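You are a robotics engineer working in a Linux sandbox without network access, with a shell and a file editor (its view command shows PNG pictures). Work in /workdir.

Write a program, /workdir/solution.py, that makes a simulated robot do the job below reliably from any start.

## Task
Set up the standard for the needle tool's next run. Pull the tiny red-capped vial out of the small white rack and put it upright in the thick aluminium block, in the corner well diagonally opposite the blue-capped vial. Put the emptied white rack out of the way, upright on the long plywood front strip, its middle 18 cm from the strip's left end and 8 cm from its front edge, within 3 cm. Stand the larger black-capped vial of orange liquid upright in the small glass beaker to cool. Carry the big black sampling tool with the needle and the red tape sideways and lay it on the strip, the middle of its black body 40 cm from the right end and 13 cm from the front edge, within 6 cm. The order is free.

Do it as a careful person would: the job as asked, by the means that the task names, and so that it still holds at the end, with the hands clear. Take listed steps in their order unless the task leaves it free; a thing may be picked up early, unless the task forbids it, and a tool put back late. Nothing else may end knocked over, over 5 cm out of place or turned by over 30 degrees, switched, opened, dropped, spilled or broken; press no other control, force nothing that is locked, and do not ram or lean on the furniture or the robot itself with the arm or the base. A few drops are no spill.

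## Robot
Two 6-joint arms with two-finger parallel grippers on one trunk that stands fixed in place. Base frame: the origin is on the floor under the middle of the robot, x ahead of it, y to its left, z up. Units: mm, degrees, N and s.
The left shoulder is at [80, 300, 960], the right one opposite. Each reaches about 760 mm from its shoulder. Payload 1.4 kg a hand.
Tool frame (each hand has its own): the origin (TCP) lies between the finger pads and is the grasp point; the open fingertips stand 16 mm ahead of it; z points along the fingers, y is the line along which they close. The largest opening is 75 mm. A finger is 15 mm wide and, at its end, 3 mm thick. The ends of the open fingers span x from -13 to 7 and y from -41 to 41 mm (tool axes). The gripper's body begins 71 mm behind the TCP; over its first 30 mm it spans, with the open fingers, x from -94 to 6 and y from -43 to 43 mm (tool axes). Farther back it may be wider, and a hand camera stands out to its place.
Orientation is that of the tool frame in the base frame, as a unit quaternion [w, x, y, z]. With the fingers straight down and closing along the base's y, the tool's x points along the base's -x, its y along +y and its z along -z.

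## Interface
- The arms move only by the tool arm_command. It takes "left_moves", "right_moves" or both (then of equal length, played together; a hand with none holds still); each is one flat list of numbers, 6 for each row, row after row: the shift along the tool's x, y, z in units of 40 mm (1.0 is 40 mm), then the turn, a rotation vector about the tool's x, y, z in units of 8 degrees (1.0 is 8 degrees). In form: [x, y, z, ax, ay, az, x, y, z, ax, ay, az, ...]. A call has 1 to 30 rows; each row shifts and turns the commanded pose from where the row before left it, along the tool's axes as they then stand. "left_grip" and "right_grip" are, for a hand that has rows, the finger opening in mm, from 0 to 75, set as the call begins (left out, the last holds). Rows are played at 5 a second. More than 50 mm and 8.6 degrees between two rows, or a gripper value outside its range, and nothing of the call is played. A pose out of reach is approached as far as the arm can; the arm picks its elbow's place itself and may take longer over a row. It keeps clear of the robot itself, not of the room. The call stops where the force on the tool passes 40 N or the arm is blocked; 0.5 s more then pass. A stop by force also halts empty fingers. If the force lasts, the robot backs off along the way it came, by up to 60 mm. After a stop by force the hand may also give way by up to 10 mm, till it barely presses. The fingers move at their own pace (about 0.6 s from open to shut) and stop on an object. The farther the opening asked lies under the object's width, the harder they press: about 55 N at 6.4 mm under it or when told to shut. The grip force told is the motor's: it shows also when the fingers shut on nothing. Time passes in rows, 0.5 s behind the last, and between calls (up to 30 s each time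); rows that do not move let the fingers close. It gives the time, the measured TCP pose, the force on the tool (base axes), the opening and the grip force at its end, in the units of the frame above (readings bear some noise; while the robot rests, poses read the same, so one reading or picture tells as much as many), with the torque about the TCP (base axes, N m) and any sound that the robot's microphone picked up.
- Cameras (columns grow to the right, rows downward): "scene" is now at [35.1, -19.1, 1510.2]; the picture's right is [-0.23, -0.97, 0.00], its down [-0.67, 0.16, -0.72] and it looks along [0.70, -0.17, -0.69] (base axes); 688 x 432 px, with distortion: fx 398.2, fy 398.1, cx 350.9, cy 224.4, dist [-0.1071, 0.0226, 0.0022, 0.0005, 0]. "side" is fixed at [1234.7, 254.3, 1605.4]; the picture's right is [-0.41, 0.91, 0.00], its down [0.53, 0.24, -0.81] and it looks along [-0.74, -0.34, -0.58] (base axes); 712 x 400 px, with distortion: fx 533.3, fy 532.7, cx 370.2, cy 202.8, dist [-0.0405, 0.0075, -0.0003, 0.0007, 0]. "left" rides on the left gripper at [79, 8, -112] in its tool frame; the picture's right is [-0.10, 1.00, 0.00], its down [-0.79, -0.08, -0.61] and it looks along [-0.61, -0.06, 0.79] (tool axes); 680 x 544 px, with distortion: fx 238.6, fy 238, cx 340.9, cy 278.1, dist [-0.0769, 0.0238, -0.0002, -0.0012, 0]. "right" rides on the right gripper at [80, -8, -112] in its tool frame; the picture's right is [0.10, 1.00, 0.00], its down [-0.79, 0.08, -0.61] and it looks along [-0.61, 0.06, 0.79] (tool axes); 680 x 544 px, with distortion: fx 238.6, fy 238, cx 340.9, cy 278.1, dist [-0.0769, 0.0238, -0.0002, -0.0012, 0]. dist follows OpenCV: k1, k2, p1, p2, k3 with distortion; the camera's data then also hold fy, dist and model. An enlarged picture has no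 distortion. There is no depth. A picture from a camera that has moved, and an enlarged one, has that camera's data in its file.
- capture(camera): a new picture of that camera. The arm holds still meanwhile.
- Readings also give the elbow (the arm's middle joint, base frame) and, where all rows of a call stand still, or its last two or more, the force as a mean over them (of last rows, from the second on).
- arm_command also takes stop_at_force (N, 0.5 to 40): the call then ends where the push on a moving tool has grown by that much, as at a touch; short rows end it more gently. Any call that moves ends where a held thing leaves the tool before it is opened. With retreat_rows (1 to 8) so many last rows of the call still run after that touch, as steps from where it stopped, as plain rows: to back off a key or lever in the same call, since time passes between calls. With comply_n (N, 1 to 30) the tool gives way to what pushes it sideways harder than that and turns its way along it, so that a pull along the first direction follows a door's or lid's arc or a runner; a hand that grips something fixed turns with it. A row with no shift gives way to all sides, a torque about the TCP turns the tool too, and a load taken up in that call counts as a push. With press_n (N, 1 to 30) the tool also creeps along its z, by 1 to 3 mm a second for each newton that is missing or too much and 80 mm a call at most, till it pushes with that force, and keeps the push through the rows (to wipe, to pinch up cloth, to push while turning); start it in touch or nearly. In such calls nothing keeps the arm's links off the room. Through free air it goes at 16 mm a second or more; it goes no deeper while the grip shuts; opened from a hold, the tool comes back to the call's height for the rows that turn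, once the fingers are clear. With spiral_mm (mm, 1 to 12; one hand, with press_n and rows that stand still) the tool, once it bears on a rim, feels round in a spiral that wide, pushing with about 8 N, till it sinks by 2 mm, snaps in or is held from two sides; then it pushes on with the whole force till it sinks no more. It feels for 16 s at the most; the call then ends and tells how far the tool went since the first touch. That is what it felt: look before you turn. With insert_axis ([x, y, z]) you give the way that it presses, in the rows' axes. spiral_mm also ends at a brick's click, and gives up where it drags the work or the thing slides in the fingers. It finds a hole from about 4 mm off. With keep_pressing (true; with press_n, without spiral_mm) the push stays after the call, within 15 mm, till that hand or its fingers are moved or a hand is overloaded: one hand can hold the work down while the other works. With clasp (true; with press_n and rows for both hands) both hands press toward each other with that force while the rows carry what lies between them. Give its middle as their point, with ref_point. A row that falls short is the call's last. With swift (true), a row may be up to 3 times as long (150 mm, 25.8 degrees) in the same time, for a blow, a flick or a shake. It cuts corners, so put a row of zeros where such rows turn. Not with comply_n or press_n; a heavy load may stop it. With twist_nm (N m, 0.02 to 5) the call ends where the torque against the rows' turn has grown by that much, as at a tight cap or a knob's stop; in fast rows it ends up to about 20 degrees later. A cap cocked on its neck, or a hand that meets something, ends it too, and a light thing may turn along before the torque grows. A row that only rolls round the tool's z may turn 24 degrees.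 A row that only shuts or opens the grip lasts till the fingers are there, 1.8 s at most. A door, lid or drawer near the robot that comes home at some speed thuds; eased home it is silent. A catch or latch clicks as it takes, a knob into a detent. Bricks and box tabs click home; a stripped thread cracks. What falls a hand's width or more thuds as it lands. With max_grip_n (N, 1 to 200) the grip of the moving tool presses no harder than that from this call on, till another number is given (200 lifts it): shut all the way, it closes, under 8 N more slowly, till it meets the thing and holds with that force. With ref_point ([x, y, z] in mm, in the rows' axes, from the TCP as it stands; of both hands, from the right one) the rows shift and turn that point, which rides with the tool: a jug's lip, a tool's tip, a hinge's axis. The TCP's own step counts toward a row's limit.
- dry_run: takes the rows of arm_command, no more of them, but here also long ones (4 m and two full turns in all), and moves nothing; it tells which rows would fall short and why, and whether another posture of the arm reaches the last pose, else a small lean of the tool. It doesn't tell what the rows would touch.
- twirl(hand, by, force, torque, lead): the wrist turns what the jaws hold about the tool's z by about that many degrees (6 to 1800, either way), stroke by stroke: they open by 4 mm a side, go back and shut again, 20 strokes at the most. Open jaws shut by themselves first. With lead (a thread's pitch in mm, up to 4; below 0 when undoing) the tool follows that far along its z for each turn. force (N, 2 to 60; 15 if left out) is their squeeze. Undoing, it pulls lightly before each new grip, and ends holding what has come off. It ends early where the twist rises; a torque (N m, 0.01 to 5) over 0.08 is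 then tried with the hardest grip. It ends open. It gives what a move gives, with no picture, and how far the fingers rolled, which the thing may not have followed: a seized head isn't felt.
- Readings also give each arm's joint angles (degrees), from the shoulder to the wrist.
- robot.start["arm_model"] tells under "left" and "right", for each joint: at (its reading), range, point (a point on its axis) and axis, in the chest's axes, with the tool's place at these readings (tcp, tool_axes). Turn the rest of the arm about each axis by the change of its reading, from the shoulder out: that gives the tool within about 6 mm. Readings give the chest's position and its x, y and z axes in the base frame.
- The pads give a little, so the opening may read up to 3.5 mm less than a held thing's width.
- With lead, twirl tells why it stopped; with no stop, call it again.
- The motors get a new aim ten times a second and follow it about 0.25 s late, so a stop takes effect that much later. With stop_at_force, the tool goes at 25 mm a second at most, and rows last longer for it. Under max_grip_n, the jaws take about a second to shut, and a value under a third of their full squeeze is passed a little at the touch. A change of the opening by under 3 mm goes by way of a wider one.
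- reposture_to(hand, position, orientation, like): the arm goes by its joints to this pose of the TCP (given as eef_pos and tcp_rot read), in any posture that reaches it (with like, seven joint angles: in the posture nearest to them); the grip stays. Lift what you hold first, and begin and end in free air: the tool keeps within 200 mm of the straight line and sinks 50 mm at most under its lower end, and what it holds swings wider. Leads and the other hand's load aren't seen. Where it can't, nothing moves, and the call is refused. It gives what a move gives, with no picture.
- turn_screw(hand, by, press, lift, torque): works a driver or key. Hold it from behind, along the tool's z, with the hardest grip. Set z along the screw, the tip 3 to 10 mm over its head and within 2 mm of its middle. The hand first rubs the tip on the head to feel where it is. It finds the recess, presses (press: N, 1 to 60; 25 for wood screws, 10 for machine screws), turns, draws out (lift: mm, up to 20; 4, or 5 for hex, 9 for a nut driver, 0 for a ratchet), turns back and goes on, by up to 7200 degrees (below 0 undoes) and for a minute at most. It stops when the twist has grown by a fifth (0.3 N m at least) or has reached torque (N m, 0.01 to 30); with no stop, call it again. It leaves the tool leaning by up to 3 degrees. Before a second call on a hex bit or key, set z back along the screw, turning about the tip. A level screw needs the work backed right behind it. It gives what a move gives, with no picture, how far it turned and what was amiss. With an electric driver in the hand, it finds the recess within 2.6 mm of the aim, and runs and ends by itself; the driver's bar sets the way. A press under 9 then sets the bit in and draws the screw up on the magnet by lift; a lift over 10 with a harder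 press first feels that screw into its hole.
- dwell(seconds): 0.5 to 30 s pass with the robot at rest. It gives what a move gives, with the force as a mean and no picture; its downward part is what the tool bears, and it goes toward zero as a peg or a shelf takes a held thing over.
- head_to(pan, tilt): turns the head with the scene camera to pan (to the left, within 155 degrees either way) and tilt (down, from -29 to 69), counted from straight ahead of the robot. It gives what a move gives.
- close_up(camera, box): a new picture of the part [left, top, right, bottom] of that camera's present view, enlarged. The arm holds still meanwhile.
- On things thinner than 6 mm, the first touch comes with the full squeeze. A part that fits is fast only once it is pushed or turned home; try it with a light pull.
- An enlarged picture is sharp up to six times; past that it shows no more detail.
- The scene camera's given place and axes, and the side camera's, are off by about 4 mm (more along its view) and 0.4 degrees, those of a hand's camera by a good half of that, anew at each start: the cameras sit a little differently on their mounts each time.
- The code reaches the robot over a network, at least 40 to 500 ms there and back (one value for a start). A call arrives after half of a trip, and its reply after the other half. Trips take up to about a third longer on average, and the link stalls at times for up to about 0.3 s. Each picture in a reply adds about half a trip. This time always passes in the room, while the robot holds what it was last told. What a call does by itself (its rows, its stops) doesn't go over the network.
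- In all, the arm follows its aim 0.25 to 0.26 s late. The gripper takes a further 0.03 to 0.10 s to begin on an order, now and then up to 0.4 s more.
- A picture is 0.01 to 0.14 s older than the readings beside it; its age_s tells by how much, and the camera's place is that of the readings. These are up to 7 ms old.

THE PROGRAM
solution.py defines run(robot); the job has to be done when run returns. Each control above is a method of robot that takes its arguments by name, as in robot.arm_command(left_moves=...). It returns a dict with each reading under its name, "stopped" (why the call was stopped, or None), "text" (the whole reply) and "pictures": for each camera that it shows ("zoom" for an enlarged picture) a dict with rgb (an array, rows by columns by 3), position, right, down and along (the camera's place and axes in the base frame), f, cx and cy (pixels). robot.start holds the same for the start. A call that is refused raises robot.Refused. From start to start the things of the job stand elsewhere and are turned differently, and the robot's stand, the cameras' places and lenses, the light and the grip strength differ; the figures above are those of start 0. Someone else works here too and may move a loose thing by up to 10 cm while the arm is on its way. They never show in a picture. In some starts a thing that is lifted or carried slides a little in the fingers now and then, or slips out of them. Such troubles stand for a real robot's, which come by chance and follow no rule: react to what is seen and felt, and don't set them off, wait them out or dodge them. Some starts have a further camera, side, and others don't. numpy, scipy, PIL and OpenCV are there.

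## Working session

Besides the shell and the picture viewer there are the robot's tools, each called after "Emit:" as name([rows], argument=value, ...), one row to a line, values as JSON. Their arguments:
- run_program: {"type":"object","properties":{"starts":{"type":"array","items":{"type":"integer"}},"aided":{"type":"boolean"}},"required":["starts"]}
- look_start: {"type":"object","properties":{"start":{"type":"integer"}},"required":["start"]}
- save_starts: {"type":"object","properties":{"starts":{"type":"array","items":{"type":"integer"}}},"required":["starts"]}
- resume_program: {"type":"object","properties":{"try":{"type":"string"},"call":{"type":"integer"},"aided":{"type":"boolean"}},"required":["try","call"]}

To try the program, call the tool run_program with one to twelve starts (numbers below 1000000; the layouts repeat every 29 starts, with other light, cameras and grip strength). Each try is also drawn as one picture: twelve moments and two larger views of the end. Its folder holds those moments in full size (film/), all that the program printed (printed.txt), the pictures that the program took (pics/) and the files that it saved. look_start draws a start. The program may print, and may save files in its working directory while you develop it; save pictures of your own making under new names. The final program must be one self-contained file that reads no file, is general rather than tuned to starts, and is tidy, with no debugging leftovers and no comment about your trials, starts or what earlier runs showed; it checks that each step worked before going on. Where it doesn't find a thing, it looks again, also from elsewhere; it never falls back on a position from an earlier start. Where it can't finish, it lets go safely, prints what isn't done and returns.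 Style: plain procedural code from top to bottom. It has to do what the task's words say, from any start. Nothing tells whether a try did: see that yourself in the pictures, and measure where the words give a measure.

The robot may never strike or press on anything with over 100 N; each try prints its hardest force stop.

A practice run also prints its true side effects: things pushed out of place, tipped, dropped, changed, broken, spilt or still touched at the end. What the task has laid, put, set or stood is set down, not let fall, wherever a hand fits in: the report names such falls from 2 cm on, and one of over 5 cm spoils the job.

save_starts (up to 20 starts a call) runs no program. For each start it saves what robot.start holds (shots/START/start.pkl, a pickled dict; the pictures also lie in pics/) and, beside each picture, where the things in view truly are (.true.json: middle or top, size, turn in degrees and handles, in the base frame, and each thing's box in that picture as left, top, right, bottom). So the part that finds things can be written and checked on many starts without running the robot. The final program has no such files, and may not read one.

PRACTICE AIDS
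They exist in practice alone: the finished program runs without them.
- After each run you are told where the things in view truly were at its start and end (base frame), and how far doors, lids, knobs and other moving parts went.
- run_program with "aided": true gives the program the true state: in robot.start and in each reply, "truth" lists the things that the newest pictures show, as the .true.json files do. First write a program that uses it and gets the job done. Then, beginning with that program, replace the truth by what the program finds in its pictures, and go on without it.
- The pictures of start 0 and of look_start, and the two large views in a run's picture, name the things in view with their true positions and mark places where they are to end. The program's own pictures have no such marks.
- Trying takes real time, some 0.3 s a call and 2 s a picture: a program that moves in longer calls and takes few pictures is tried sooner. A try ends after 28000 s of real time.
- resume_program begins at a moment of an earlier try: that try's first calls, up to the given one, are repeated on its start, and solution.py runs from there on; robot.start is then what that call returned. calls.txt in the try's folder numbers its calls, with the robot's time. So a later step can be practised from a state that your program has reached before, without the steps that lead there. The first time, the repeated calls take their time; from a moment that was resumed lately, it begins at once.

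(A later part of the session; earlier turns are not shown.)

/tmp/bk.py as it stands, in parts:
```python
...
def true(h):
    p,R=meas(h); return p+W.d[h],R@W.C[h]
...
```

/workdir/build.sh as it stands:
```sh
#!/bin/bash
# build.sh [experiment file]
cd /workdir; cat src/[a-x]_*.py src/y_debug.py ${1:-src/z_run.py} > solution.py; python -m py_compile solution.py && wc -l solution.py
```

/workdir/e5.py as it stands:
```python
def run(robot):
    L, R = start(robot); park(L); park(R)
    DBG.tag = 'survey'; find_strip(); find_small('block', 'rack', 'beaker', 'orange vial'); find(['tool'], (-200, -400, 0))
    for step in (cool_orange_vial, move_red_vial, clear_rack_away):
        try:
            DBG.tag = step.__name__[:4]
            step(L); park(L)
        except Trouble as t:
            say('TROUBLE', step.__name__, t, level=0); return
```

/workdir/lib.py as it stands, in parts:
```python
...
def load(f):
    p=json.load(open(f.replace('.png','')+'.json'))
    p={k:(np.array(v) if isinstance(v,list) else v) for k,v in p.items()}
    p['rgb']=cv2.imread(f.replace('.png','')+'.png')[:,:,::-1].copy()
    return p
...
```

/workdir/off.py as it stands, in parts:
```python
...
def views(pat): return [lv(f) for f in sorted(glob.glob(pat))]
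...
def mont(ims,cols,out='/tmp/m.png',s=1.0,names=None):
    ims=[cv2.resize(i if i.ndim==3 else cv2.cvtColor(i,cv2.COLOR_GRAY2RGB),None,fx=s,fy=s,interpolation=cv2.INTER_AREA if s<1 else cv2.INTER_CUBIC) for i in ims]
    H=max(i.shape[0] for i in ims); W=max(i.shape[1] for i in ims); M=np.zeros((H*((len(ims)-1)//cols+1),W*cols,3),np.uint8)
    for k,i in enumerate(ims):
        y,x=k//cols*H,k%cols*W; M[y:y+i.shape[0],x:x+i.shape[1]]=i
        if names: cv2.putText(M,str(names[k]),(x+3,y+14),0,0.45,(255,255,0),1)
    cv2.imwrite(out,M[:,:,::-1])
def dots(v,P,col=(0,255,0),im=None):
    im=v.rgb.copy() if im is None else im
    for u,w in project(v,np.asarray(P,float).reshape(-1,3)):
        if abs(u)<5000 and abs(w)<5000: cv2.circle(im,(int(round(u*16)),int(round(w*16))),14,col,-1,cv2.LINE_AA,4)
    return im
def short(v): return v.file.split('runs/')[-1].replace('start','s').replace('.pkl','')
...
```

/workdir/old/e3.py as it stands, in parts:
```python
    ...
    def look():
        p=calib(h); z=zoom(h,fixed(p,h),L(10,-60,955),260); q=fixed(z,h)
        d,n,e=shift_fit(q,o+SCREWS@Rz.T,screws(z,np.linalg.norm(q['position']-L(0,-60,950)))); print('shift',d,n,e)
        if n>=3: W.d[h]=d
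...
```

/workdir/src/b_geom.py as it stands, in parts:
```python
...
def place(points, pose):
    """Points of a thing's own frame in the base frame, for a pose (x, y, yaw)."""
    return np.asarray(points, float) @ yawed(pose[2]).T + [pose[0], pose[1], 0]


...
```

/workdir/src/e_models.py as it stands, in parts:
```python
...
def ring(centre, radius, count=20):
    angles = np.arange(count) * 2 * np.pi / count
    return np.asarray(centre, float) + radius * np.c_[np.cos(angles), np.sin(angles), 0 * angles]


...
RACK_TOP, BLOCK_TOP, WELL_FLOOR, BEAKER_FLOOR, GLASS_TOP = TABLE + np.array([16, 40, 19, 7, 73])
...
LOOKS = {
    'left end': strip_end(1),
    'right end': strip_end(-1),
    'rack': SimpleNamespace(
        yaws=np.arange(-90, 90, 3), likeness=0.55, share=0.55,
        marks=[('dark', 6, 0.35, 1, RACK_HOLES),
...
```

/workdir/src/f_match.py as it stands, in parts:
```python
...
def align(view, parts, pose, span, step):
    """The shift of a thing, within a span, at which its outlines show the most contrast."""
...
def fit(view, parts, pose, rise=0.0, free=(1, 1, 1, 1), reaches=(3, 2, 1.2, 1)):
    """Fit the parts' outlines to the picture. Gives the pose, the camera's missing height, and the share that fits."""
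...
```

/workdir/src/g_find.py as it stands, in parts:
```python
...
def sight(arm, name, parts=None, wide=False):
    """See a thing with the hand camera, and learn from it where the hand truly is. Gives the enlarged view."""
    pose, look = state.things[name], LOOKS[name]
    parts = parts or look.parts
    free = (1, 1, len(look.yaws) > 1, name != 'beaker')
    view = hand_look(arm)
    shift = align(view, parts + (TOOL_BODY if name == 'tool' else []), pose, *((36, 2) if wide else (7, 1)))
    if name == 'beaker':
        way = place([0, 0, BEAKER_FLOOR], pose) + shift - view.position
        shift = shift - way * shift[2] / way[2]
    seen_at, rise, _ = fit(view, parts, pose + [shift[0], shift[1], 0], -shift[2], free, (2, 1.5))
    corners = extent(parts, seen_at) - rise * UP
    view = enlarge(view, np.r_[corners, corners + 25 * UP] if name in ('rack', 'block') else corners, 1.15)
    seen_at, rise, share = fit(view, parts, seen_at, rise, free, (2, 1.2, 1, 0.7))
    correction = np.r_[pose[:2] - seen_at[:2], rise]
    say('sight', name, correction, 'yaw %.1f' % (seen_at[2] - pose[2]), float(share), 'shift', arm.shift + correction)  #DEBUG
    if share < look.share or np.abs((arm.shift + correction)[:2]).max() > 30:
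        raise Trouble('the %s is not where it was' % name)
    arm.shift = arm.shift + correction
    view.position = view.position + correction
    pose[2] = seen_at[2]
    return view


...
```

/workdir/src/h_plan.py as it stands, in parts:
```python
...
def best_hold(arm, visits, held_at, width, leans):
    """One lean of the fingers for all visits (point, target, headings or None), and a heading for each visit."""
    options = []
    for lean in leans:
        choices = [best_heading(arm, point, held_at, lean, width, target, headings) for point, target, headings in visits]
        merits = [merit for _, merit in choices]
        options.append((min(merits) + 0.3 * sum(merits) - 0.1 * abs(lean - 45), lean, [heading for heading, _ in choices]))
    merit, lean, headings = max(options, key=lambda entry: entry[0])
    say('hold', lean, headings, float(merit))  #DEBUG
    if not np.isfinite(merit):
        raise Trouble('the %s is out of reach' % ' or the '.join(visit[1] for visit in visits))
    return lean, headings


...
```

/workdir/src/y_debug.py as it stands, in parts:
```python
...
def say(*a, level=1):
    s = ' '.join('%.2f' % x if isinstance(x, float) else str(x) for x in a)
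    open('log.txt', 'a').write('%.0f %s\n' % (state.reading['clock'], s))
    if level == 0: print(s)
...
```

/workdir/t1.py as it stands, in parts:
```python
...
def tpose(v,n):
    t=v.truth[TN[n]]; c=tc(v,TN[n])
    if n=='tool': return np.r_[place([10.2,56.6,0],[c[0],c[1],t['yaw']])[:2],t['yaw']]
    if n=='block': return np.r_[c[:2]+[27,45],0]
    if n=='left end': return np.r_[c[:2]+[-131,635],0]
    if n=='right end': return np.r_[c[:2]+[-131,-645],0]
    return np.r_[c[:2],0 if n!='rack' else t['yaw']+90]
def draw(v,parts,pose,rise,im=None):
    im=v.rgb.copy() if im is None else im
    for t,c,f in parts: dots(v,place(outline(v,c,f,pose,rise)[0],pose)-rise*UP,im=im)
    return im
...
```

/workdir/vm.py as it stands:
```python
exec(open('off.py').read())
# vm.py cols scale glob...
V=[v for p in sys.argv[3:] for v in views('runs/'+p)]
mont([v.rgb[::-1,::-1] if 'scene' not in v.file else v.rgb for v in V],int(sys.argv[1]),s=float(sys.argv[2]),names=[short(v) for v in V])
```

View /tmp/m.png

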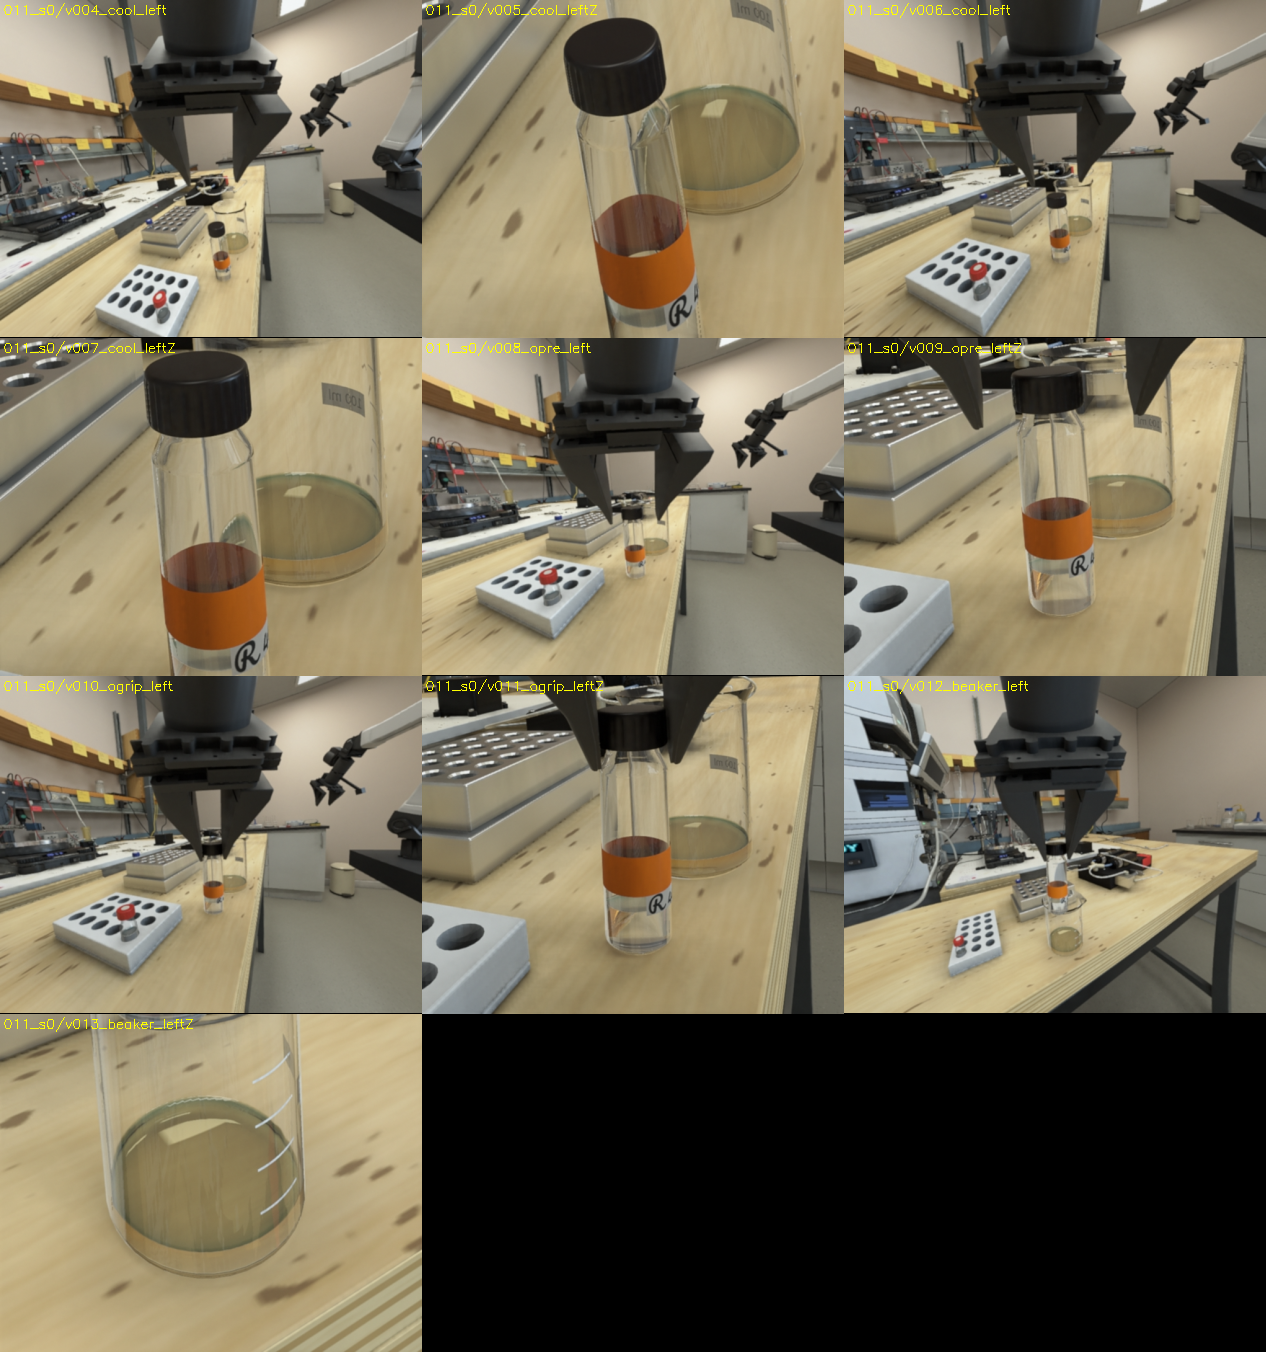

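```bash
cd /workdir; cat > t6.py <<'E'
exec(open('t1.py').read().split("if __name__")[0])
ims=[]
for v in views('runs/011_start0/v013*')+views('runs/010*/v*_beaker_leftZ*'):
    P=LOOKS['beaker'].parts; pose=v.things.get('beaker',tpose(v,'beaker')) 
    sh=align(v,P,pose,30,1); way=place([0,0,BEAKER_FLOOR],pose)+sh-v.position; sh=sh-way*sh[2]/way[2]
    p,r,s=fit(v,P,pose+[sh[0],sh[1],0],0,(1,1,0,0),(2,1.5,1.2,1,.7)); p2,r2,s2=fit(v,P,p,0,(1,1,0,1),(3,2,1.5,1.2,1,.7))
    print(short(v),p-pose,'%.2f'%s,p2-pose,'%.1f %.2f'%(r2,s2))
    im=draw(v,P,p,0); im=dots(v,place(ring([0,0,BEAKER_FLOOR-r2],24.7,32),p2),(255,0,0),im); ims.append(im[::-1,::-1])
mont(ims,3,s=.62)
E
python t6.py
```

```text
011_s0/v013_beaker_leftZ [-0.6 -6.   0. ] 0.40 [ 3.6 -7.4  0. ] 4.0 0.64
010_s11/v010_beaker_leftZ [ 0.9 10.3  0. ] 0.59 [3.  9.5 0. ] 2.6 0.66
010_s15/v010_beaker_leftZ [-11.5   8.4   0. ] 0.51 [-4.5  4.5  0. ] 9.5 0.68
010_s16/v010_beaker_leftZ [11.1 -6.1  0. ] 0.45 [ 8.7 -4.3  0. ] -2.8 0.81
010_s22/v010_beaker_leftZ [ -3.4 -10.9   0. ] 0.33 [  0.3 -12.4   0. ] 3.3 0.73
010_s28/v010_beaker_leftZ [21.5  0.8  0. ] 0.44 [16.4  1.8  0. ] -4.6 0.83
```

View /tmp/m.png

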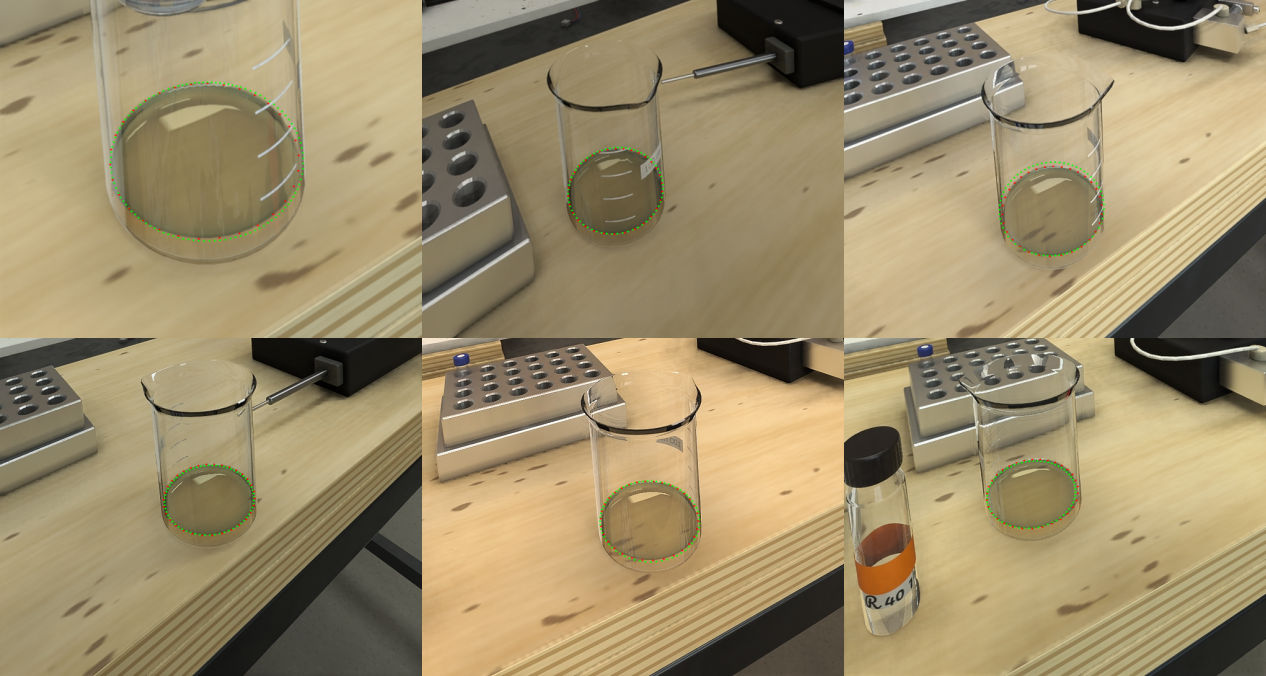

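```bash
cd /workdir; python - <<'E'
s=open('src/g_find.py').read()
s=s.replace("""    free = (1, 1, len(look.yaws) > 1, name != 'beaker')
""","""    free = (1, 1, len(look.yaws) > 1, 1)
""")
s=s.replace("""    if name == 'beaker':
        way = place([0, 0, BEAKER_FLOOR], pose) + shift - view.position
        shift = shift - way * shift[2] / way[2]
""","")
s=s.replace("""    say('sight', name,""","""    if name == 'beaker':
        way = place([0, 0, BEAKER_FLOOR], pose) - correction - view.position
        correction = correction - way * rise / way[2]
    say('sight', name,""")
open('src/g_find.py','w').write(s)
s=open('src/h_plan.py').read()
s=s.replace("say('hold', lean, headings, float(merit))","say('hold', lean, np.array(headings), float(merit))")
open('src/h_plan.py','w').write(s)
E
./build.sh e5.py
```

```text
1040 solution.py
```

Emit:
run_program(starts=[0], aided=true)

```text
start 0: the program ran to its end; ended at 250 s after 186 calls; force stops 0; side effects: none; picture: runs/012_start0/film.png
truly, at the start (base frame, mm): red-capped standard vial middle [568.0, 242.0, 926.0], turned -90.0 degrees; front right well of the vial block top [623.0, 45.0, 926.0], turned -90.0 degrees; reaction vial middle [530.0, 170.0, 942.0], turned -90.0 degrees; small beaker middle [529.0, 107.0, 944.0], turned -44.0 degrees; white vial rack middle [604.0, 224.0, 915.0], turned -90.0 degrees; plywood front strip top [621.0, -135.0, 907.0], turned -90.0 degrees; needle sampling tool middle [659.0, -202.0, 948.0], turned 8.0 degrees; vial cap middle [568.0, 242.0, 942.0], turned -90.0 degrees; reaction vial cap middle [530.0, 170.0, 975.0], turned -90.0 degrees; syringe plunger middle [600.0, -159.0, 931.0], slid to 0.0 (shut 0.0, open 30.0); solvent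 vial middle [635.0, -148.0, 961.0], turned 8.0 degrees; solvent vial cap middle [634.0, -142.0, 961.0], turned 8.0 degrees; sample vial middle [677.0, 135.0, 942.0], turned -90.0 degrees; aluminum vial block middle [650.0, 90.0, 927.0], turned -90.0 degrees; vial cap middle [677.0, 135.0, 958.0], turned -90.0 degrees; solvent vial middle [687.0, -141.0, 961.0], turned 8.0 degrees
truly, at the end (base frame, mm): red-capped standard vial middle [624.0, 45.0, 942.0], turned -87.0 degrees; front right well of the vial block top [623.0, 45.0, 926.0], turned -90.0 degrees; reaction vial middle [539.0, 103.0, 946.0], turned -47.0 degrees; small beaker middle [528.0, 106.0, 944.0], turned -43.0 degrees; white vial rack middle [568.0, 318.0, 915.0], turned -91.0 degrees; plywood front strip top [621.0, -135.0, 907.0], turned -90.0 degrees; needle sampling tool middle [659.0, -202.0, 948.0], turned 8.0 degrees
truly, parts that move: syringe plunger slides from 0 (shut) to 30 (open) mm: 0 at the start, 0 to 0 on the way, 0 at the end
```

```bash
cd /workdir; grep -v -e ' view ' -e ' find ' runs/012_start0/log.txt | tail -n +10 | cut -c1-150; python vm.py 4 0.5 '012_start0/v0*_o[hd]*leftZ*' '012_start0/v0*_r[pghod]*leftZ*' '012_start0/v0*_k*left*'
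```

```text
52 travel [ 482.5  123.  1073.2] height 1075.35
62 look left [ 1.   0.5 -0.3] [-0.2 -0.6 -0.6 -1.1  0.7  3.1]
62 sight beaker [2.4 4.5 0. ] yaw 0.0 0.62 shift [-5.9 -5.1 -7.8]
68 settle 1 [-0.1  0.3  0.5] [-0.3  0.8 -0.9  0.5  0.3 -0.5]
73 settle 1 [0.2 0.6 1.3] [-0.2 -0.6  0.2 -0.5  0.2 -0.3]
74 down 1 [ 0.2 -0.  -1.8] 0.20 [-0.1 -1.   0.8 -1.1  0.3 -0.2]
75 down 2 [ 0.4  0.1 -2.6] 1.40 [-0.2 -1.1  1.1 -1.3  0.3 -0.2]
76 down 3 [-0.   0.9 -5. ] 1.00 [-0.2 -0.8  0.6 -1.   0.3 -0.1]
77 down 4 [-0.6  0.2 -5.9] 2.10 [-0.1 -0.8  0.8 -1.2  0.3 -0.2]
78 down 5 [-0.9  0.4 -8.5] 1.50 [-0.1 -0.7  0.5 -1.1  0.3 -0.2]
78 down 6 [ -1.   0. -10.] 2.00 [-0.1 -0.7  0.6 -1.2  0.2 -0.1]
79 down 7 [ -1.   -0.3 -11.4] 2.61 [-0.  -0.6  0.6 -1.1  0.2 -0.1]
80 down 8 [  0.1  -0.9 -12. ] 3.96 [-0.  -0.6  0.7 -0.8  0.2 -0.1]
81 down 9 [  0.7  -0.3 -13.4] 4.59 [-0.1 -0.5  0.5 -0.5  0.2 -0.2]
82 down 10 [  0.9  -0.6 -13.6] 6.40 [-0.1 -0.4  0.7 -0.7  0.3 -0.2]
83 down 11 [  2.1  -1.2 -13.3] 8.67 [-0.1 -0.3  0.8 -0.4  0.2 -0.1]
84 down 12 [  3.3  -1.5 -13.7] 10.32 [-0.1 -0.2  0.9 -0.1  0.3 -0.1]
84 touch True [ 3.1 -2.1 -6.9]
90 TRUTH orange vial {'centre': [539.0, 103.0, 946.0], 'size': [21.0, 21.0, 70.0], 'yaw': -47.0, 'tilt': 0}
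90 TRUTH beaker {'centre': [528.0, 106.0, 944.0], 'size': [57.0, 56.0, 73.0], 'yaw': -43.0, 'tilt': 0}
97 inspect block [-0.9 -1.4  0.1] 1.00 0.66
97 blue 3 1.23
97 inspect rack [ 2.6 -0.3  0.1] 3.00 0.96
97 red 2 0.87
97 hold 50 [-6.9 -4.6] 26.59
97 travel [ 532.6  242.9 1013.9] height 1013.93
110 look left [-0.3  0.1  0. ] [-0.2 -0.6 -0.6 -1.1  0.5  2.8]
110 sight rack [-2.4  3.4  2.5] yaw 0.2 0.93 shift [-8.3 -1.7 -5.3]
115 settle 1 [-0.5  0.1 -1.5] [-0.3  0.2 -0.1 -0.6  0.5  0. ]
115 look left [-0.  -0.1 -0.1] [-0.2 -0.6 -0.6 -1.2  0.4  2.9]
115 sight rack [-0.2  0.1 -1.4] yaw -0.1 0.85 shift [-8.5 -1.7 -6.7]
124 settle 5 [ 0.6 -0.4  1.4] [-0.2 -0.   0.2 -0.1  0.5  0.4]
124 look left [-0.   0.2 -0.1] [-0.2 -0.6 -0.6 -1.1  0.3  2.9]
124 sight rack [-1.2  0.4  1.4] yaw 0.1 0.90 shift [-9.7 -1.3 -5.3]
127 settle 2 [ 0.7  0.2 -0.4] [-0.2  0.1 -0.3 -0.1  0.2  0.1]
130 grasp 11.70 23.80
130 held_at [ 3.3 -0.1  9.9]
134 TRUTH rack {'centre': [605.0, 224.0, 915.0], 'size': [62.0, 98.0, 16.0], 'yaw': -90.0, 'tilt': 0}
134 travel [ 618.8   42.1 1016.8] height 998.48
141 look left [ 0.6 -0.3  0.2] [-0.2 -0.6 -0.6 -1.1  0.8  3.4]
141 sight block [ 4.  -2.9 -4.2] yaw 0.1 0.65 shift [-5.7 -4.1 -9.5]
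154 settle 5 [ 0.1 -0.4  1.3] [ 0.1  0.5 -0.7  0.8  0.  -0.3]
154 look left [-0.   0.2 -0.2] [-0.2 -0.6 -0.6 -1.1  0.6  3.4]
154 sight block [-0.9 -2.1  0.8] yaw -0.0 0.54 shift [-6.6 -6.3 -8.8]
154 TRUTH red {'centre': [620.0, 42.0, 971.0], 'size': [12.0, 12.0, 32.0], 'yaw': -88.0, 'tilt': 4}
154 TRUTH block {'top': [623.0, 45.0, 926.0], 'size': [13.0, 13.0], 'yaw': -90.0}
154 miss [-1.5 -2.4 28.7]
164 settle 5 [ 0.1 -0.3 -1.1] [ 0.  -0.9  0.4 -0.3  0.  -0.1]
164 look left [-0.   0.1 -0.2] [-0.2 -0.6 -0.6 -1.   0.5  3.4]
164 sight block [-0.1  0.6  0.4] yaw -0.1 0.50 shift [-6.7 -5.7 -8.4]
164 TRUTH red {'centre': [622.0, 45.0, 970.0], 'size': [12.0, 12.0, 32.0], 'yaw': -88.0, 'tilt': 4}
164 TRUTH block {'top': [623.0, 45.0, 926.0], 'size': [13.0, 13.0], 'yaw': -90.0}
164 miss [-0.5  0.4 26.9]
171 settle 4 [-0.2 -0.1  0.2] [-0.1  0.5  0.   0.1  0.2  0.1]
171 miss [ 0.2  0.1 25.8]
172 down 1 [-0.5 -1.  -0.7] 1.30 [-0.1  0.6  0.1 -0.   0.4  0.1]
172 down 2 [-0.6 -0.8 -8.3] -4.31 [-0.1  0.7 -1.1  0.8  0.5  0. ]
173 down 3 [ -0.1  -1.1 -10.7] -4.70 [-0.1  0.3 -0.5  0.5  0.4  0.1]
174 down 4 [ -0.   -0.5 -13.2] -5.21 [-0.1  0.2 -0.3  0.3  0.5  0. ]
175 down 5 [  0.2  -1.  -17.9] -7.89 [-0.1  0.2 -0.9  0.8  0.3  0.1]
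176 down 6 [  0.2  -1.5 -17.7] -5.69 [-0.  -0.2  0.3 -0.   0.3  0.2]
177 down 7 [  0.5  -0.8 -21.8] -7.79 [-0.1 -0.1 -0.2  0.4  0.4  0. ]
178 down 8 [  0.4  -0.8 -24.8] -8.79 [-0.1  0.  -0.7  0.7  0.4  0. ]
179 down 9 [  0.9  -1.1 -25.6] -7.57 [-0.1 -0.2 -0.1  0.4  0.3  0.1]
180 down 10 [  1.9  -0.6 -25.4] -5.44 [-0.2 -0.2  0.2  0.4  0.4  0.1]
180 down 11 [  1.2  -1.5 -26. ] -4.02 [-0.1  0.3 -0.5  0.9  0.4  0. ]
181 down 12 [  1.6  -1.3 -26.3] -2.31 [-0.1  0.1  0.3  0.4  0.4  0. ]
182 down 13 [  1.3  -1.4 -26.3] -0.30 [-0.   0.4  0.   0.5  0.2  0.1]
183 down 14 [  1.6  -1.1 -26.4] 1.62 [-0.1  0.4  0.3  0.4  0.3  0. ]
184 down 15 [  1.9  -1.2 -26.8] 3.22 [-0.1  0.4  0.7  0.1  0.4  0. ]
185 down 16 [  1.8  -1.3 -26.8] 5.24 [-0.1  0.6  0.7  0.1  0.3 -0. ]
186 down 17 [  1.7  -1.9 -26.9] 7.06 [-0.1  0.7  0.8  0.1  0.4  0. ]
187 down 18 [  2.5  -1.7 -26.9] 9.07 [-0.1  0.4  1.6 -0.5  0.1  0.2]
187 touch True [ 2.7 -1.6 -1.1]
187 TRUTH red {'centre': [624.0, 44.0, 942.0], 'size': [12.0, 12.0, 32.0], 'yaw': -87.0, 'tilt': 4}
193 TRUTH red {'centre': [624.0, 45.0, 942.0], 'size': [12.0, 12.0, 32.0], 'yaw': -87.0, 'tilt': 0}
202 hold 44 [0.1 0. ] 24.78
202 travel [547.5 220.4 992.7] height 992.68
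208 look left [-0.4 -0.2  0.4] [-0.2 -0.6 -0.6 -1.1  0.5  2.9]
208 sight rack [-2.   3.4  2.2] yaw -0.4 1.00 shift [-8.7 -2.3 -6.2]
214 settle 1 [-1.  -0.1 -0.5] [ 0.   0.5 -0.4 -0.4 -0.3  0.4]
214 look left [-0.   0.1 -0.2] [-0.2 -0.6 -0.6 -1.1  0.3  3. ]
214 sight rack [-0.3 -0.6 -0.1] yaw -0.0 0.96 shift [-9.  -2.9 -6.3]
221 settle 5 [0.5 0.2 0.9] [-0.  -1.5  1.1 -0.8 -0.4  0.2]
223 grasp 61.60 26.30
225 travel [540.8 318.5 946. ] height 940.77
229 settle 0 [ 2.   1.2 -0.3] [-0.  -1.5  1.1 -0.8 -0.4  0.2]
230 down 1 [-0.5 -0.1 -1.4] 0.59 [-0.  -1.1  1.  -1.5 -0.  -0.1]
231 down 2 [ 0.  -0.1 -1.8] 2.21 [-0.  -1.   1.2 -1.6 -0.  -0.1]
232 down 3 [ 0.2  0.1 -2.6] 3.44 [ 0.  -0.9  1.2 -1.5 -0.1 -0.1]
233 down 4 [-0.5  0.  -5.5] 2.51 [ 0.  -0.8  1.  -1.4 -0.1 -0.1]
234 down 5 [ 0.  -0.2 -5.7] 4.34 [ 0.  -0.7  1.  -1.4  0.  -0.1]
235 down 6 [-0.8 -0.5 -8.5] 3.52 [ 0.  -0.6  0.7 -1.1  0.  -0.1]
236 down 7 [-0.5 -0.1 -8.8] 5.25 [ 0.  -0.4  0.7 -1.2 -0.1 -0. ]
236 down 8 [ 0.3 -0.1 -8.8] 7.18 [ 0.  -0.3  0.9 -1.2 -0.1 -0.1]
237 down 9 [ -0.2   0.2 -10.6] 7.37 [-0.  -0.2  0.8 -1.2 -0.1 -0.2]
238 down 10 [  0.3   0.2 -11.2] 8.80 [-0.  -0.   0.8 -1.1 -0.  -0.2]
239 down 11 [  1.    0.3 -11.3] 10.73 [-0.   0.1  0.9 -1.1 -0.1 -0.1]
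239 touch True [-1.  -0.9 -1. ]
244 TRUTH rack {'centre': [568.0, 318.0, 915.0], 'size': [62.0, 98.0, 16.0], 'yaw': -91.0, 'tilt': 0}
```

View /tmp/m.png

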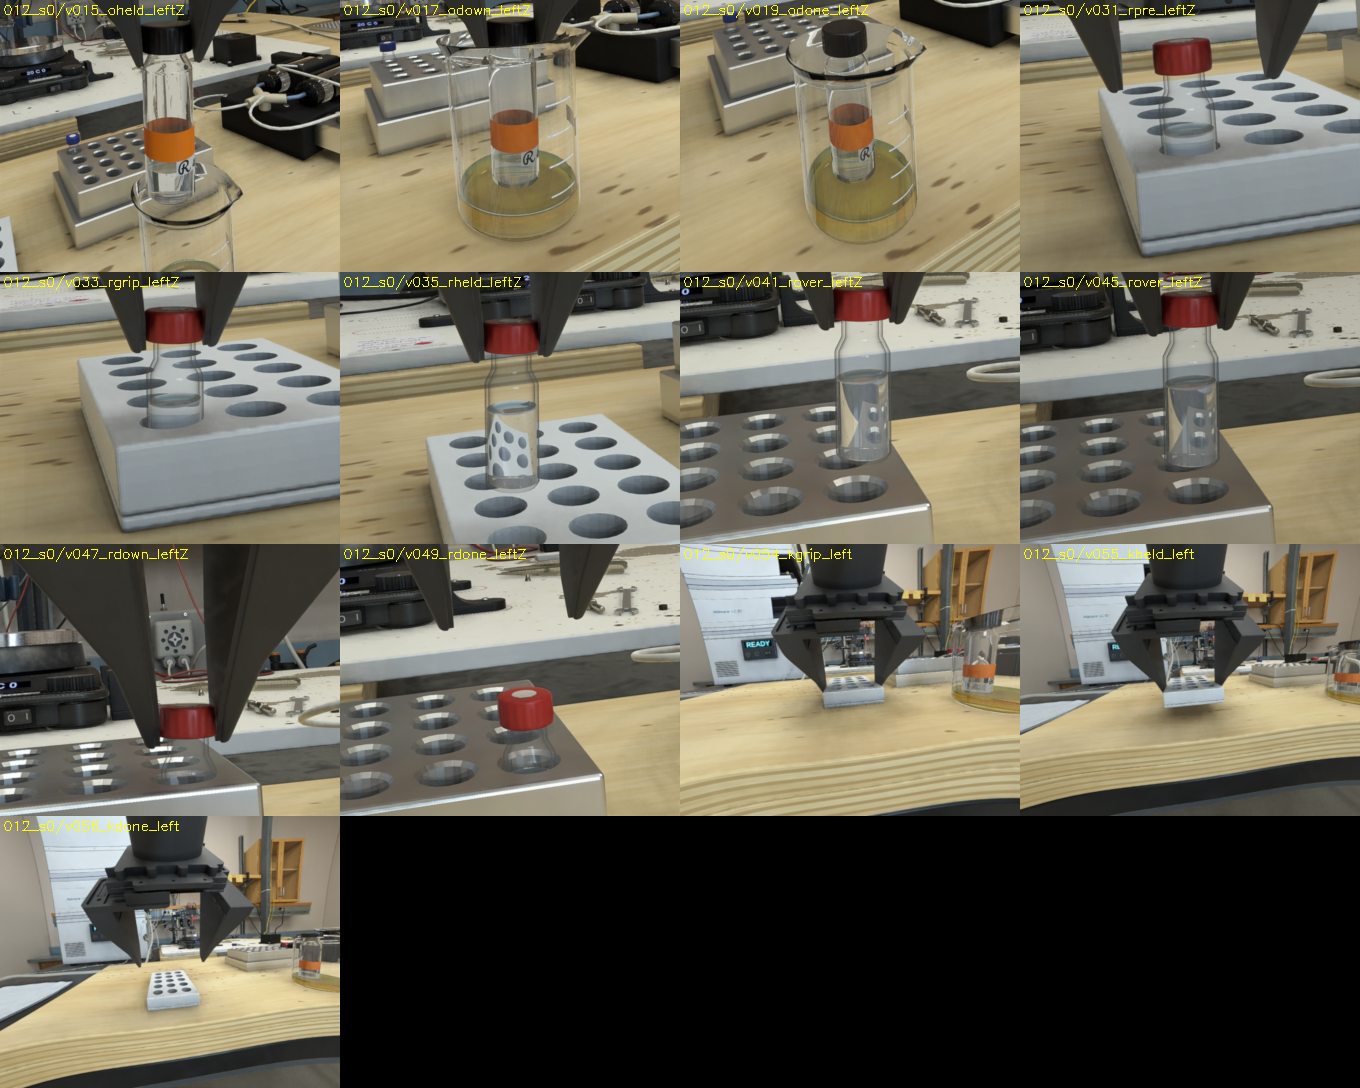

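```bash
cd /workdir; python - <<'E'
exec(open('off.py').read())
V=views('runs/010_start28/v*_stool*')+views('runs/010_start16/v*_stool*')+views('runs/010_start28/v*_tool_rightZ*')+views('runs/010_start16/v*_tool_rightZ*')
mont([v.rgb if 'scene' in v.file else (np.rot90(v.rgb,1) if 'start28' in v.file else v.rgb[::-1,::-1]) for v in V],2,s=1,names=[short(v) for v in V])
import json
print([t for t in json.load(open('shots/28/pics/000_scene.true.json'))['things'] if 'tool' in t['name']])
E
```

```text
[{'name': 'needle sampling tool', 'centre': [567.0, -144.0, 948.0], 'size': [236.0, 390.0, 83.0], 'yaw': 0.0, 'tilt': 0, 'foot_top_z': [907.0, 990.0], 'box': [289, 92, 474, 186]}]
```

View /tmp/m.png

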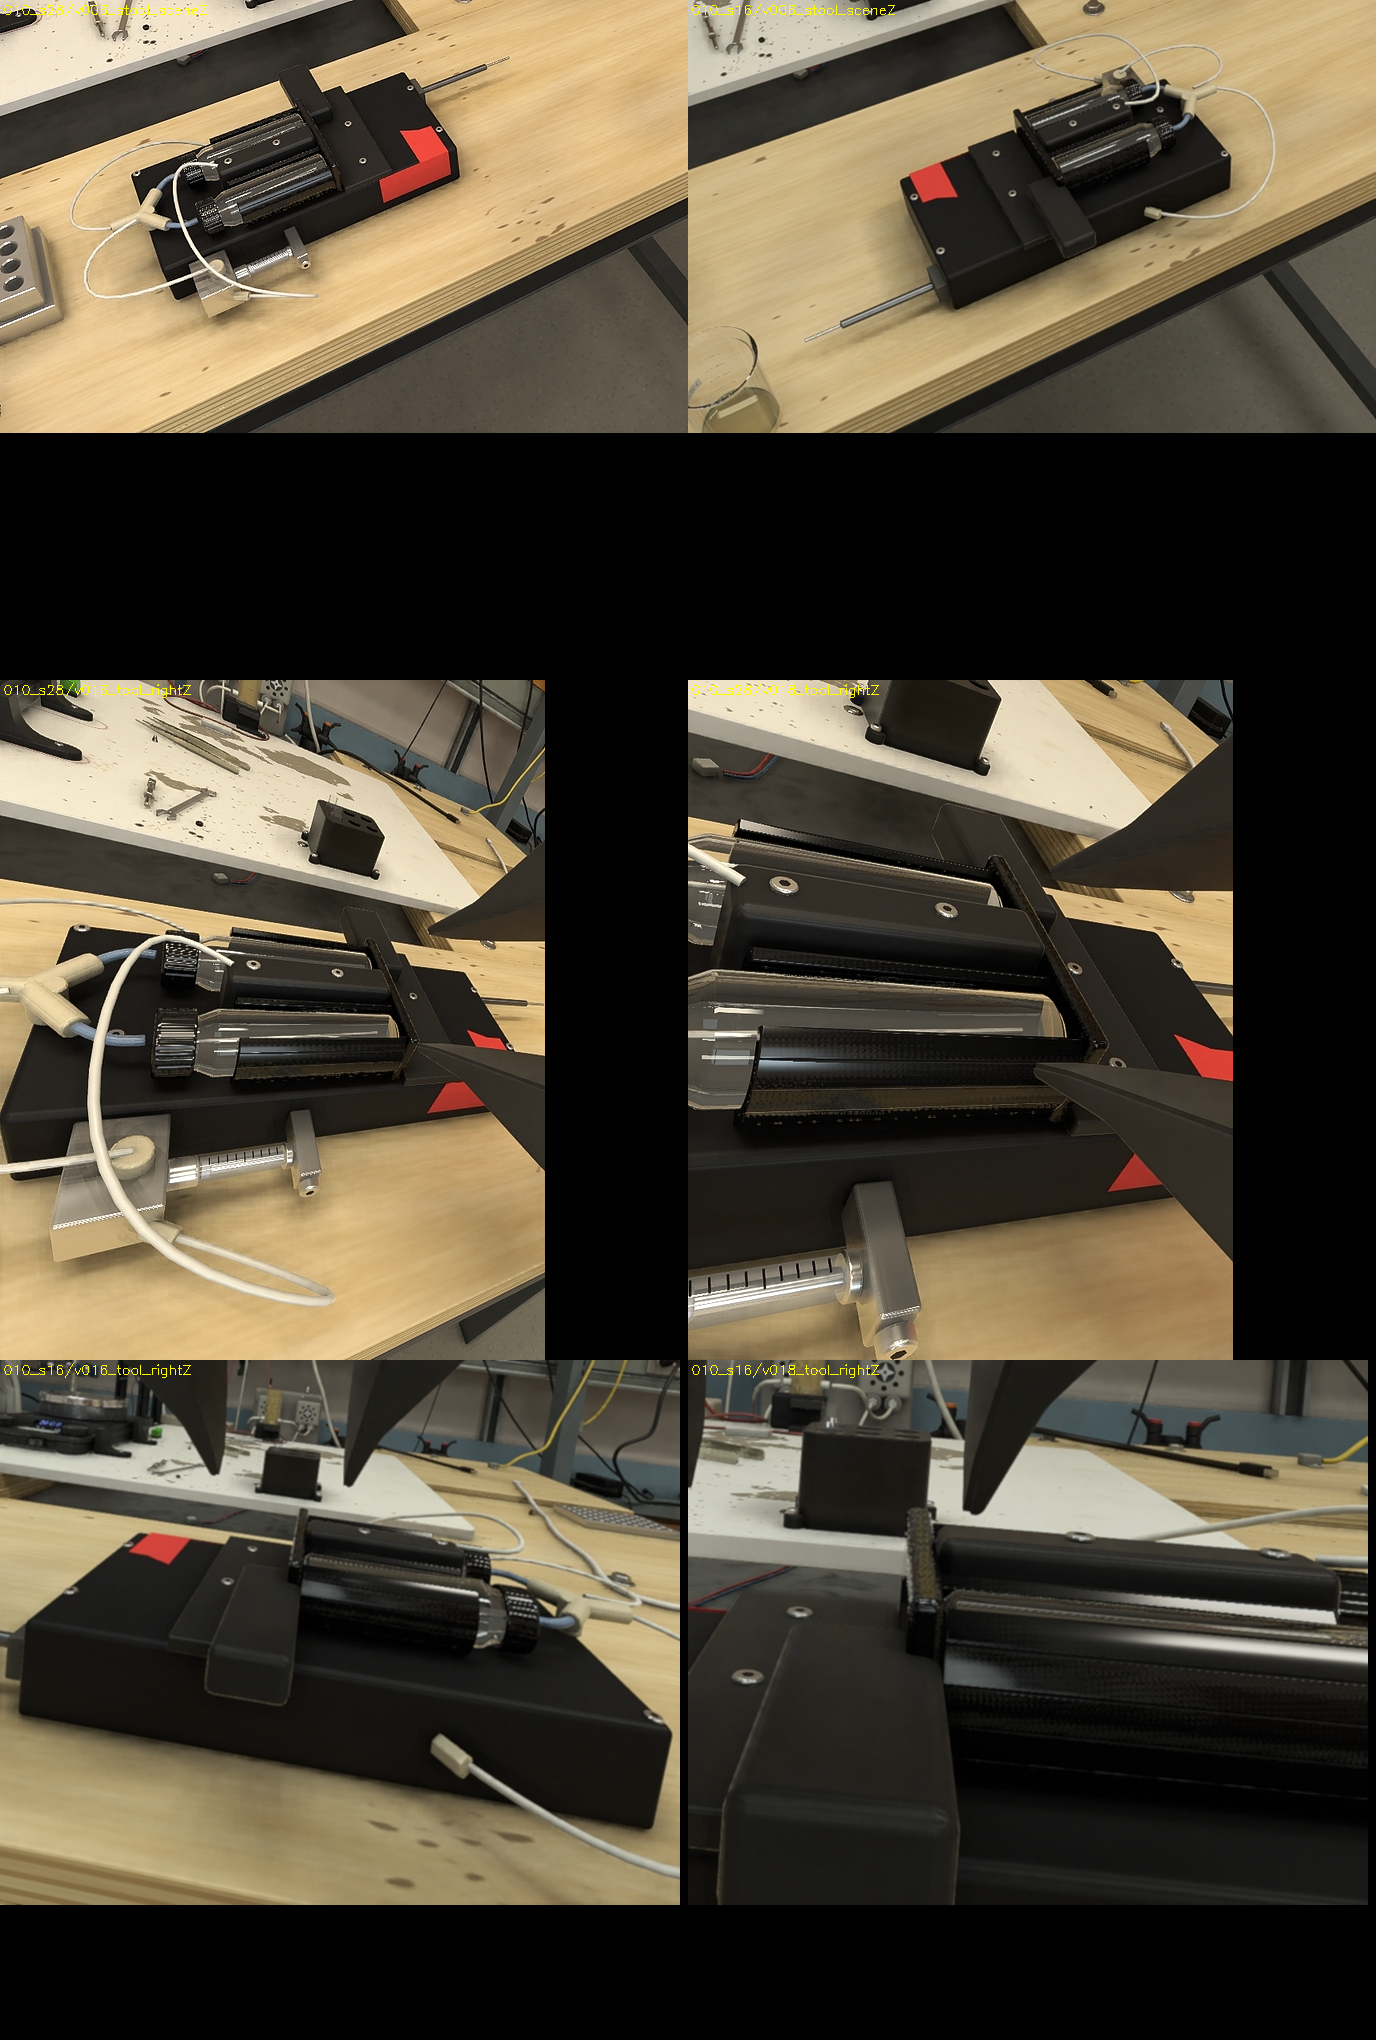

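```bash
cd /workdir; ls runs/007_start16 runs/007_start6; cut -c1-230 runs/007_start16/printed.txt | tail -n 32; cut -c1-200 runs/007_start16/calls.txt | tail -n 22
```

```text
runs/007_start16:
calls.txt
film
film.png
log.pkl
pics
printed.txt
solution.py

runs/007_start6:
calls.txt
film
film.png
log.pkl
pics
printed.txt
solution.py
jgo t2.5 r at [ 370.7 -302.7 1061.6] err [-2.9 -1.4 -5.5] rot [0.2 1.3 0.1] F [2.9, 2.2, 0.9] T [0.05, 0.15, -0.07] op 75.2 0.0 q [-0.8, -19.7, 0.0, 110.3, 45.7, 89.4, -0.3]  
calib right [-2.   2.6  1.1] tool [ 0.7  2.6 -2.1] q [ -0.7 -19.7 110.4  45.7   0.5  -0.3]
reach t6 D362 [ 451.2 -193.8 1033.5] res [-3.5 -0.2 -2.1] [-0.   0.2  0.5] o [0. 0. 0. 0. 0. 0.] F [-2.5, -1.6, -1.5] [-0.03, 0.12, 0.07] 45.4 
calib right [-3.   2.   0.8] tool [ 1.5  2.  -2.8] q [ 18.9  -2.2 104.6  31.5 -12.8  14.8]
shift [ -3.1  -1.8 -14.1] 6 1.0332916594211952
reach t12 D371 [ 485.6 -193.1  993.8] res [ 0.8  0.5 -1.8] [ 0.1  0.1 -0.1] o [-0.  -0.   0.5 -0.9  0.  -0.2] F [3.5, 0.9, 2.0] [-0.01, 0.09, -0.02] 45.4 
calib right [-2.9  2.4  1. ] tool [ 1.3  2.4 -2.8] q [ 16.9   6.  101.8  26.2 -10.8  14.5]
shift [ -3.3  -0.2 -14.4] 5 0.6493354452957192
reach t17 D350 [ 485.1 -193.7  965.9] res [ 0.3 -0.1  0.3] [ 0.1 -0.3  0. ] o [-0.1  0.1  0.9 -1.1 -0.1 -0.3] F [0.9, 0.2, 2.6] [-0.01, 0.05, -0.05] 45.4 
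[([560.0, -200.0, 948.0], 180.0, 0, [907.0, 990.0])]
grip 25.9 59.2 [ 485.1 -194.3  964.7] [([560.0, -200.0, 948.0], 180.0, 0, [907.0, 990.0])]
reach t21 D348 [ 485.6 -194.5  965.5] res [ 0.8 -0.9 -0.1] [-0.  -0.6 -0.2] o [-0.1  0.1  0.9 -1.1 -0.1 -0.3] F [2.3, 0.8, 1.2] [-0.01, 0.43, -0.05] 25.9 
2 [([560.0, -200.0, 948.0], 180.0, 0, [907.0, 990.0])]
reach t23 D349 [ 486.  -194.7  966. ] res [ 1.2 -1.1 -1.6] [-0.1 -0.6 -0.1] o [-0.1  0.1  0.9 -1.1 -0.1 -0.3] F [-3.6, -1.0, -6.1] [0.1, -0.07, -0.07] 25.9 
4 [([560.0, -200.0, 948.0], 180.0, 0, [907.0, 990.0])]
reach t24 D350 [ 486.4 -194.9  967. ] res [ 1.6 -1.3 -3.6] [-0.1 -0.7 -0.2] o [-0.1  0.1  0.9 -1.1 -0.1 -0.3] F [-9.5, -2.1, -10.4] [0.42, 0.07, -0.06] 25.9 
6 [([560.0, -200.0, 948.0], 180.0, 0, [907.0, 990.0])]
reach t25 D355 [ 482.8 -194.4  970.6] res [ -2.   -0.8 -10. ] [-0.2  0.6 -0.1] o [-0.1  0.1  0.9 -1.1 -0.1 -0.3] F [-0.8, 0.1, -7.2] [0.38, 0.31, 0.01] 25.9 
7 [([555.0, -200.0, 949.0], -180.0, 2, [905.0, 994.0])]
reach t31 D373 [ 460.5 -194.   977.8] res [-24.3  -0.4 -27.8] [-0.4  7.9  1. ] o [ 0.  -1.3 -1.  -1.5 -1.2 -0.2] F [-0.6, 0.5, -4.0] [0.24, 0.26, 0.08] 25.8 stopped in row 1 (right hand): the arm was blocked; the commanded pose is
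[([531.0, -198.0, 952.0], -179.0, 7, [897.0, 1008.0])] off [ -0.   -4.5  -4.4 -14.7  -5.2  -1.8] ff [-0.  -2.3 -2.2 -7.5 -1.9 -1. ]
calib right [-2.7  2.6  1.4] tool [ 1.3  2.6 -2.7] q [ 16.8   6.2 101.3  33.8  -9.   14.8]
[-0.2, -0.2, -3.8] [0.21, 0.22, 0.04] [([531.0, -198.0, 952.0], -179.0, 7, [897.0, 1007.0])]
reach t39 D366 [ 472.9 -290.9  977.2] res [-11.9   2.7 -28.4] [-1.4  7.1  2. ] o [ 0.  -1.3 -1.  -1.5 -1.2 -0.2] F [5.6, 1.2, -3.4] [0.38, 0.12, 0.07] 26.1 
[([543.0, -290.0, 952.0], -178.0, 6, [898.0, 1006.0])]
reach t42 D342 [ 476.9 -293.1  967.4] res [-7.9  0.5 -3.2] [-1.6  2.1  2.3] o [ 0.  -1.3 -1.  -1.5 -1.2 -0.2] F [1.4, 0.7, 1.5] [0.43, -0.07, 0.06] 26.1 
[([550.0, -292.0, 949.0], -178.0, 1, [906.0, 992.0])]
reach t45 D334 [ 474.7 -293.9  962.1] res [-10.1  -0.3  -3.5] [-1.5  1.5  2.2] o [ 0. -0. -0. -0. -0. -0.] F [4.3, 2.2, 12.0] [-0.07, 0.52, -0.05] 26.1 
[([551.0, -292.0, 948.0], -178.0, 0, [907.0, 990.0])]
reach t49 D336 [ 430.4 -297.9  961.7] res [-26.1  -4.3 -42.1] [-1.4 10.   1.4] o [ 0. -0. -0. -0. -0. -0.] F [2.2, -0.7, 0.6] [0.07, -0.1, -0.02] 44.7 

14 17.1 s capture
15 17.3 s close_up
16 17.6 s capture
17 17.8 s close_up
18 19.9 s arm_command
19 21.4 s arm_command
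20 22.7 s arm_command
21 24.0 s arm_command
22 25.4 s arm_command
23 26.9 s arm_command
24 28.0 s arm_command
25 28.9 s arm_command
26 29.7 s arm_command
27 31.1 s arm_command
28 31.2 s capture
29 32.0 s close_up
30 35.7 s dwell
31 38.8 s arm_command
32 42.1 s arm_command
33 45.3 s arm_command
34 47.2 s arm_command
35 49.1 s arm_command
```

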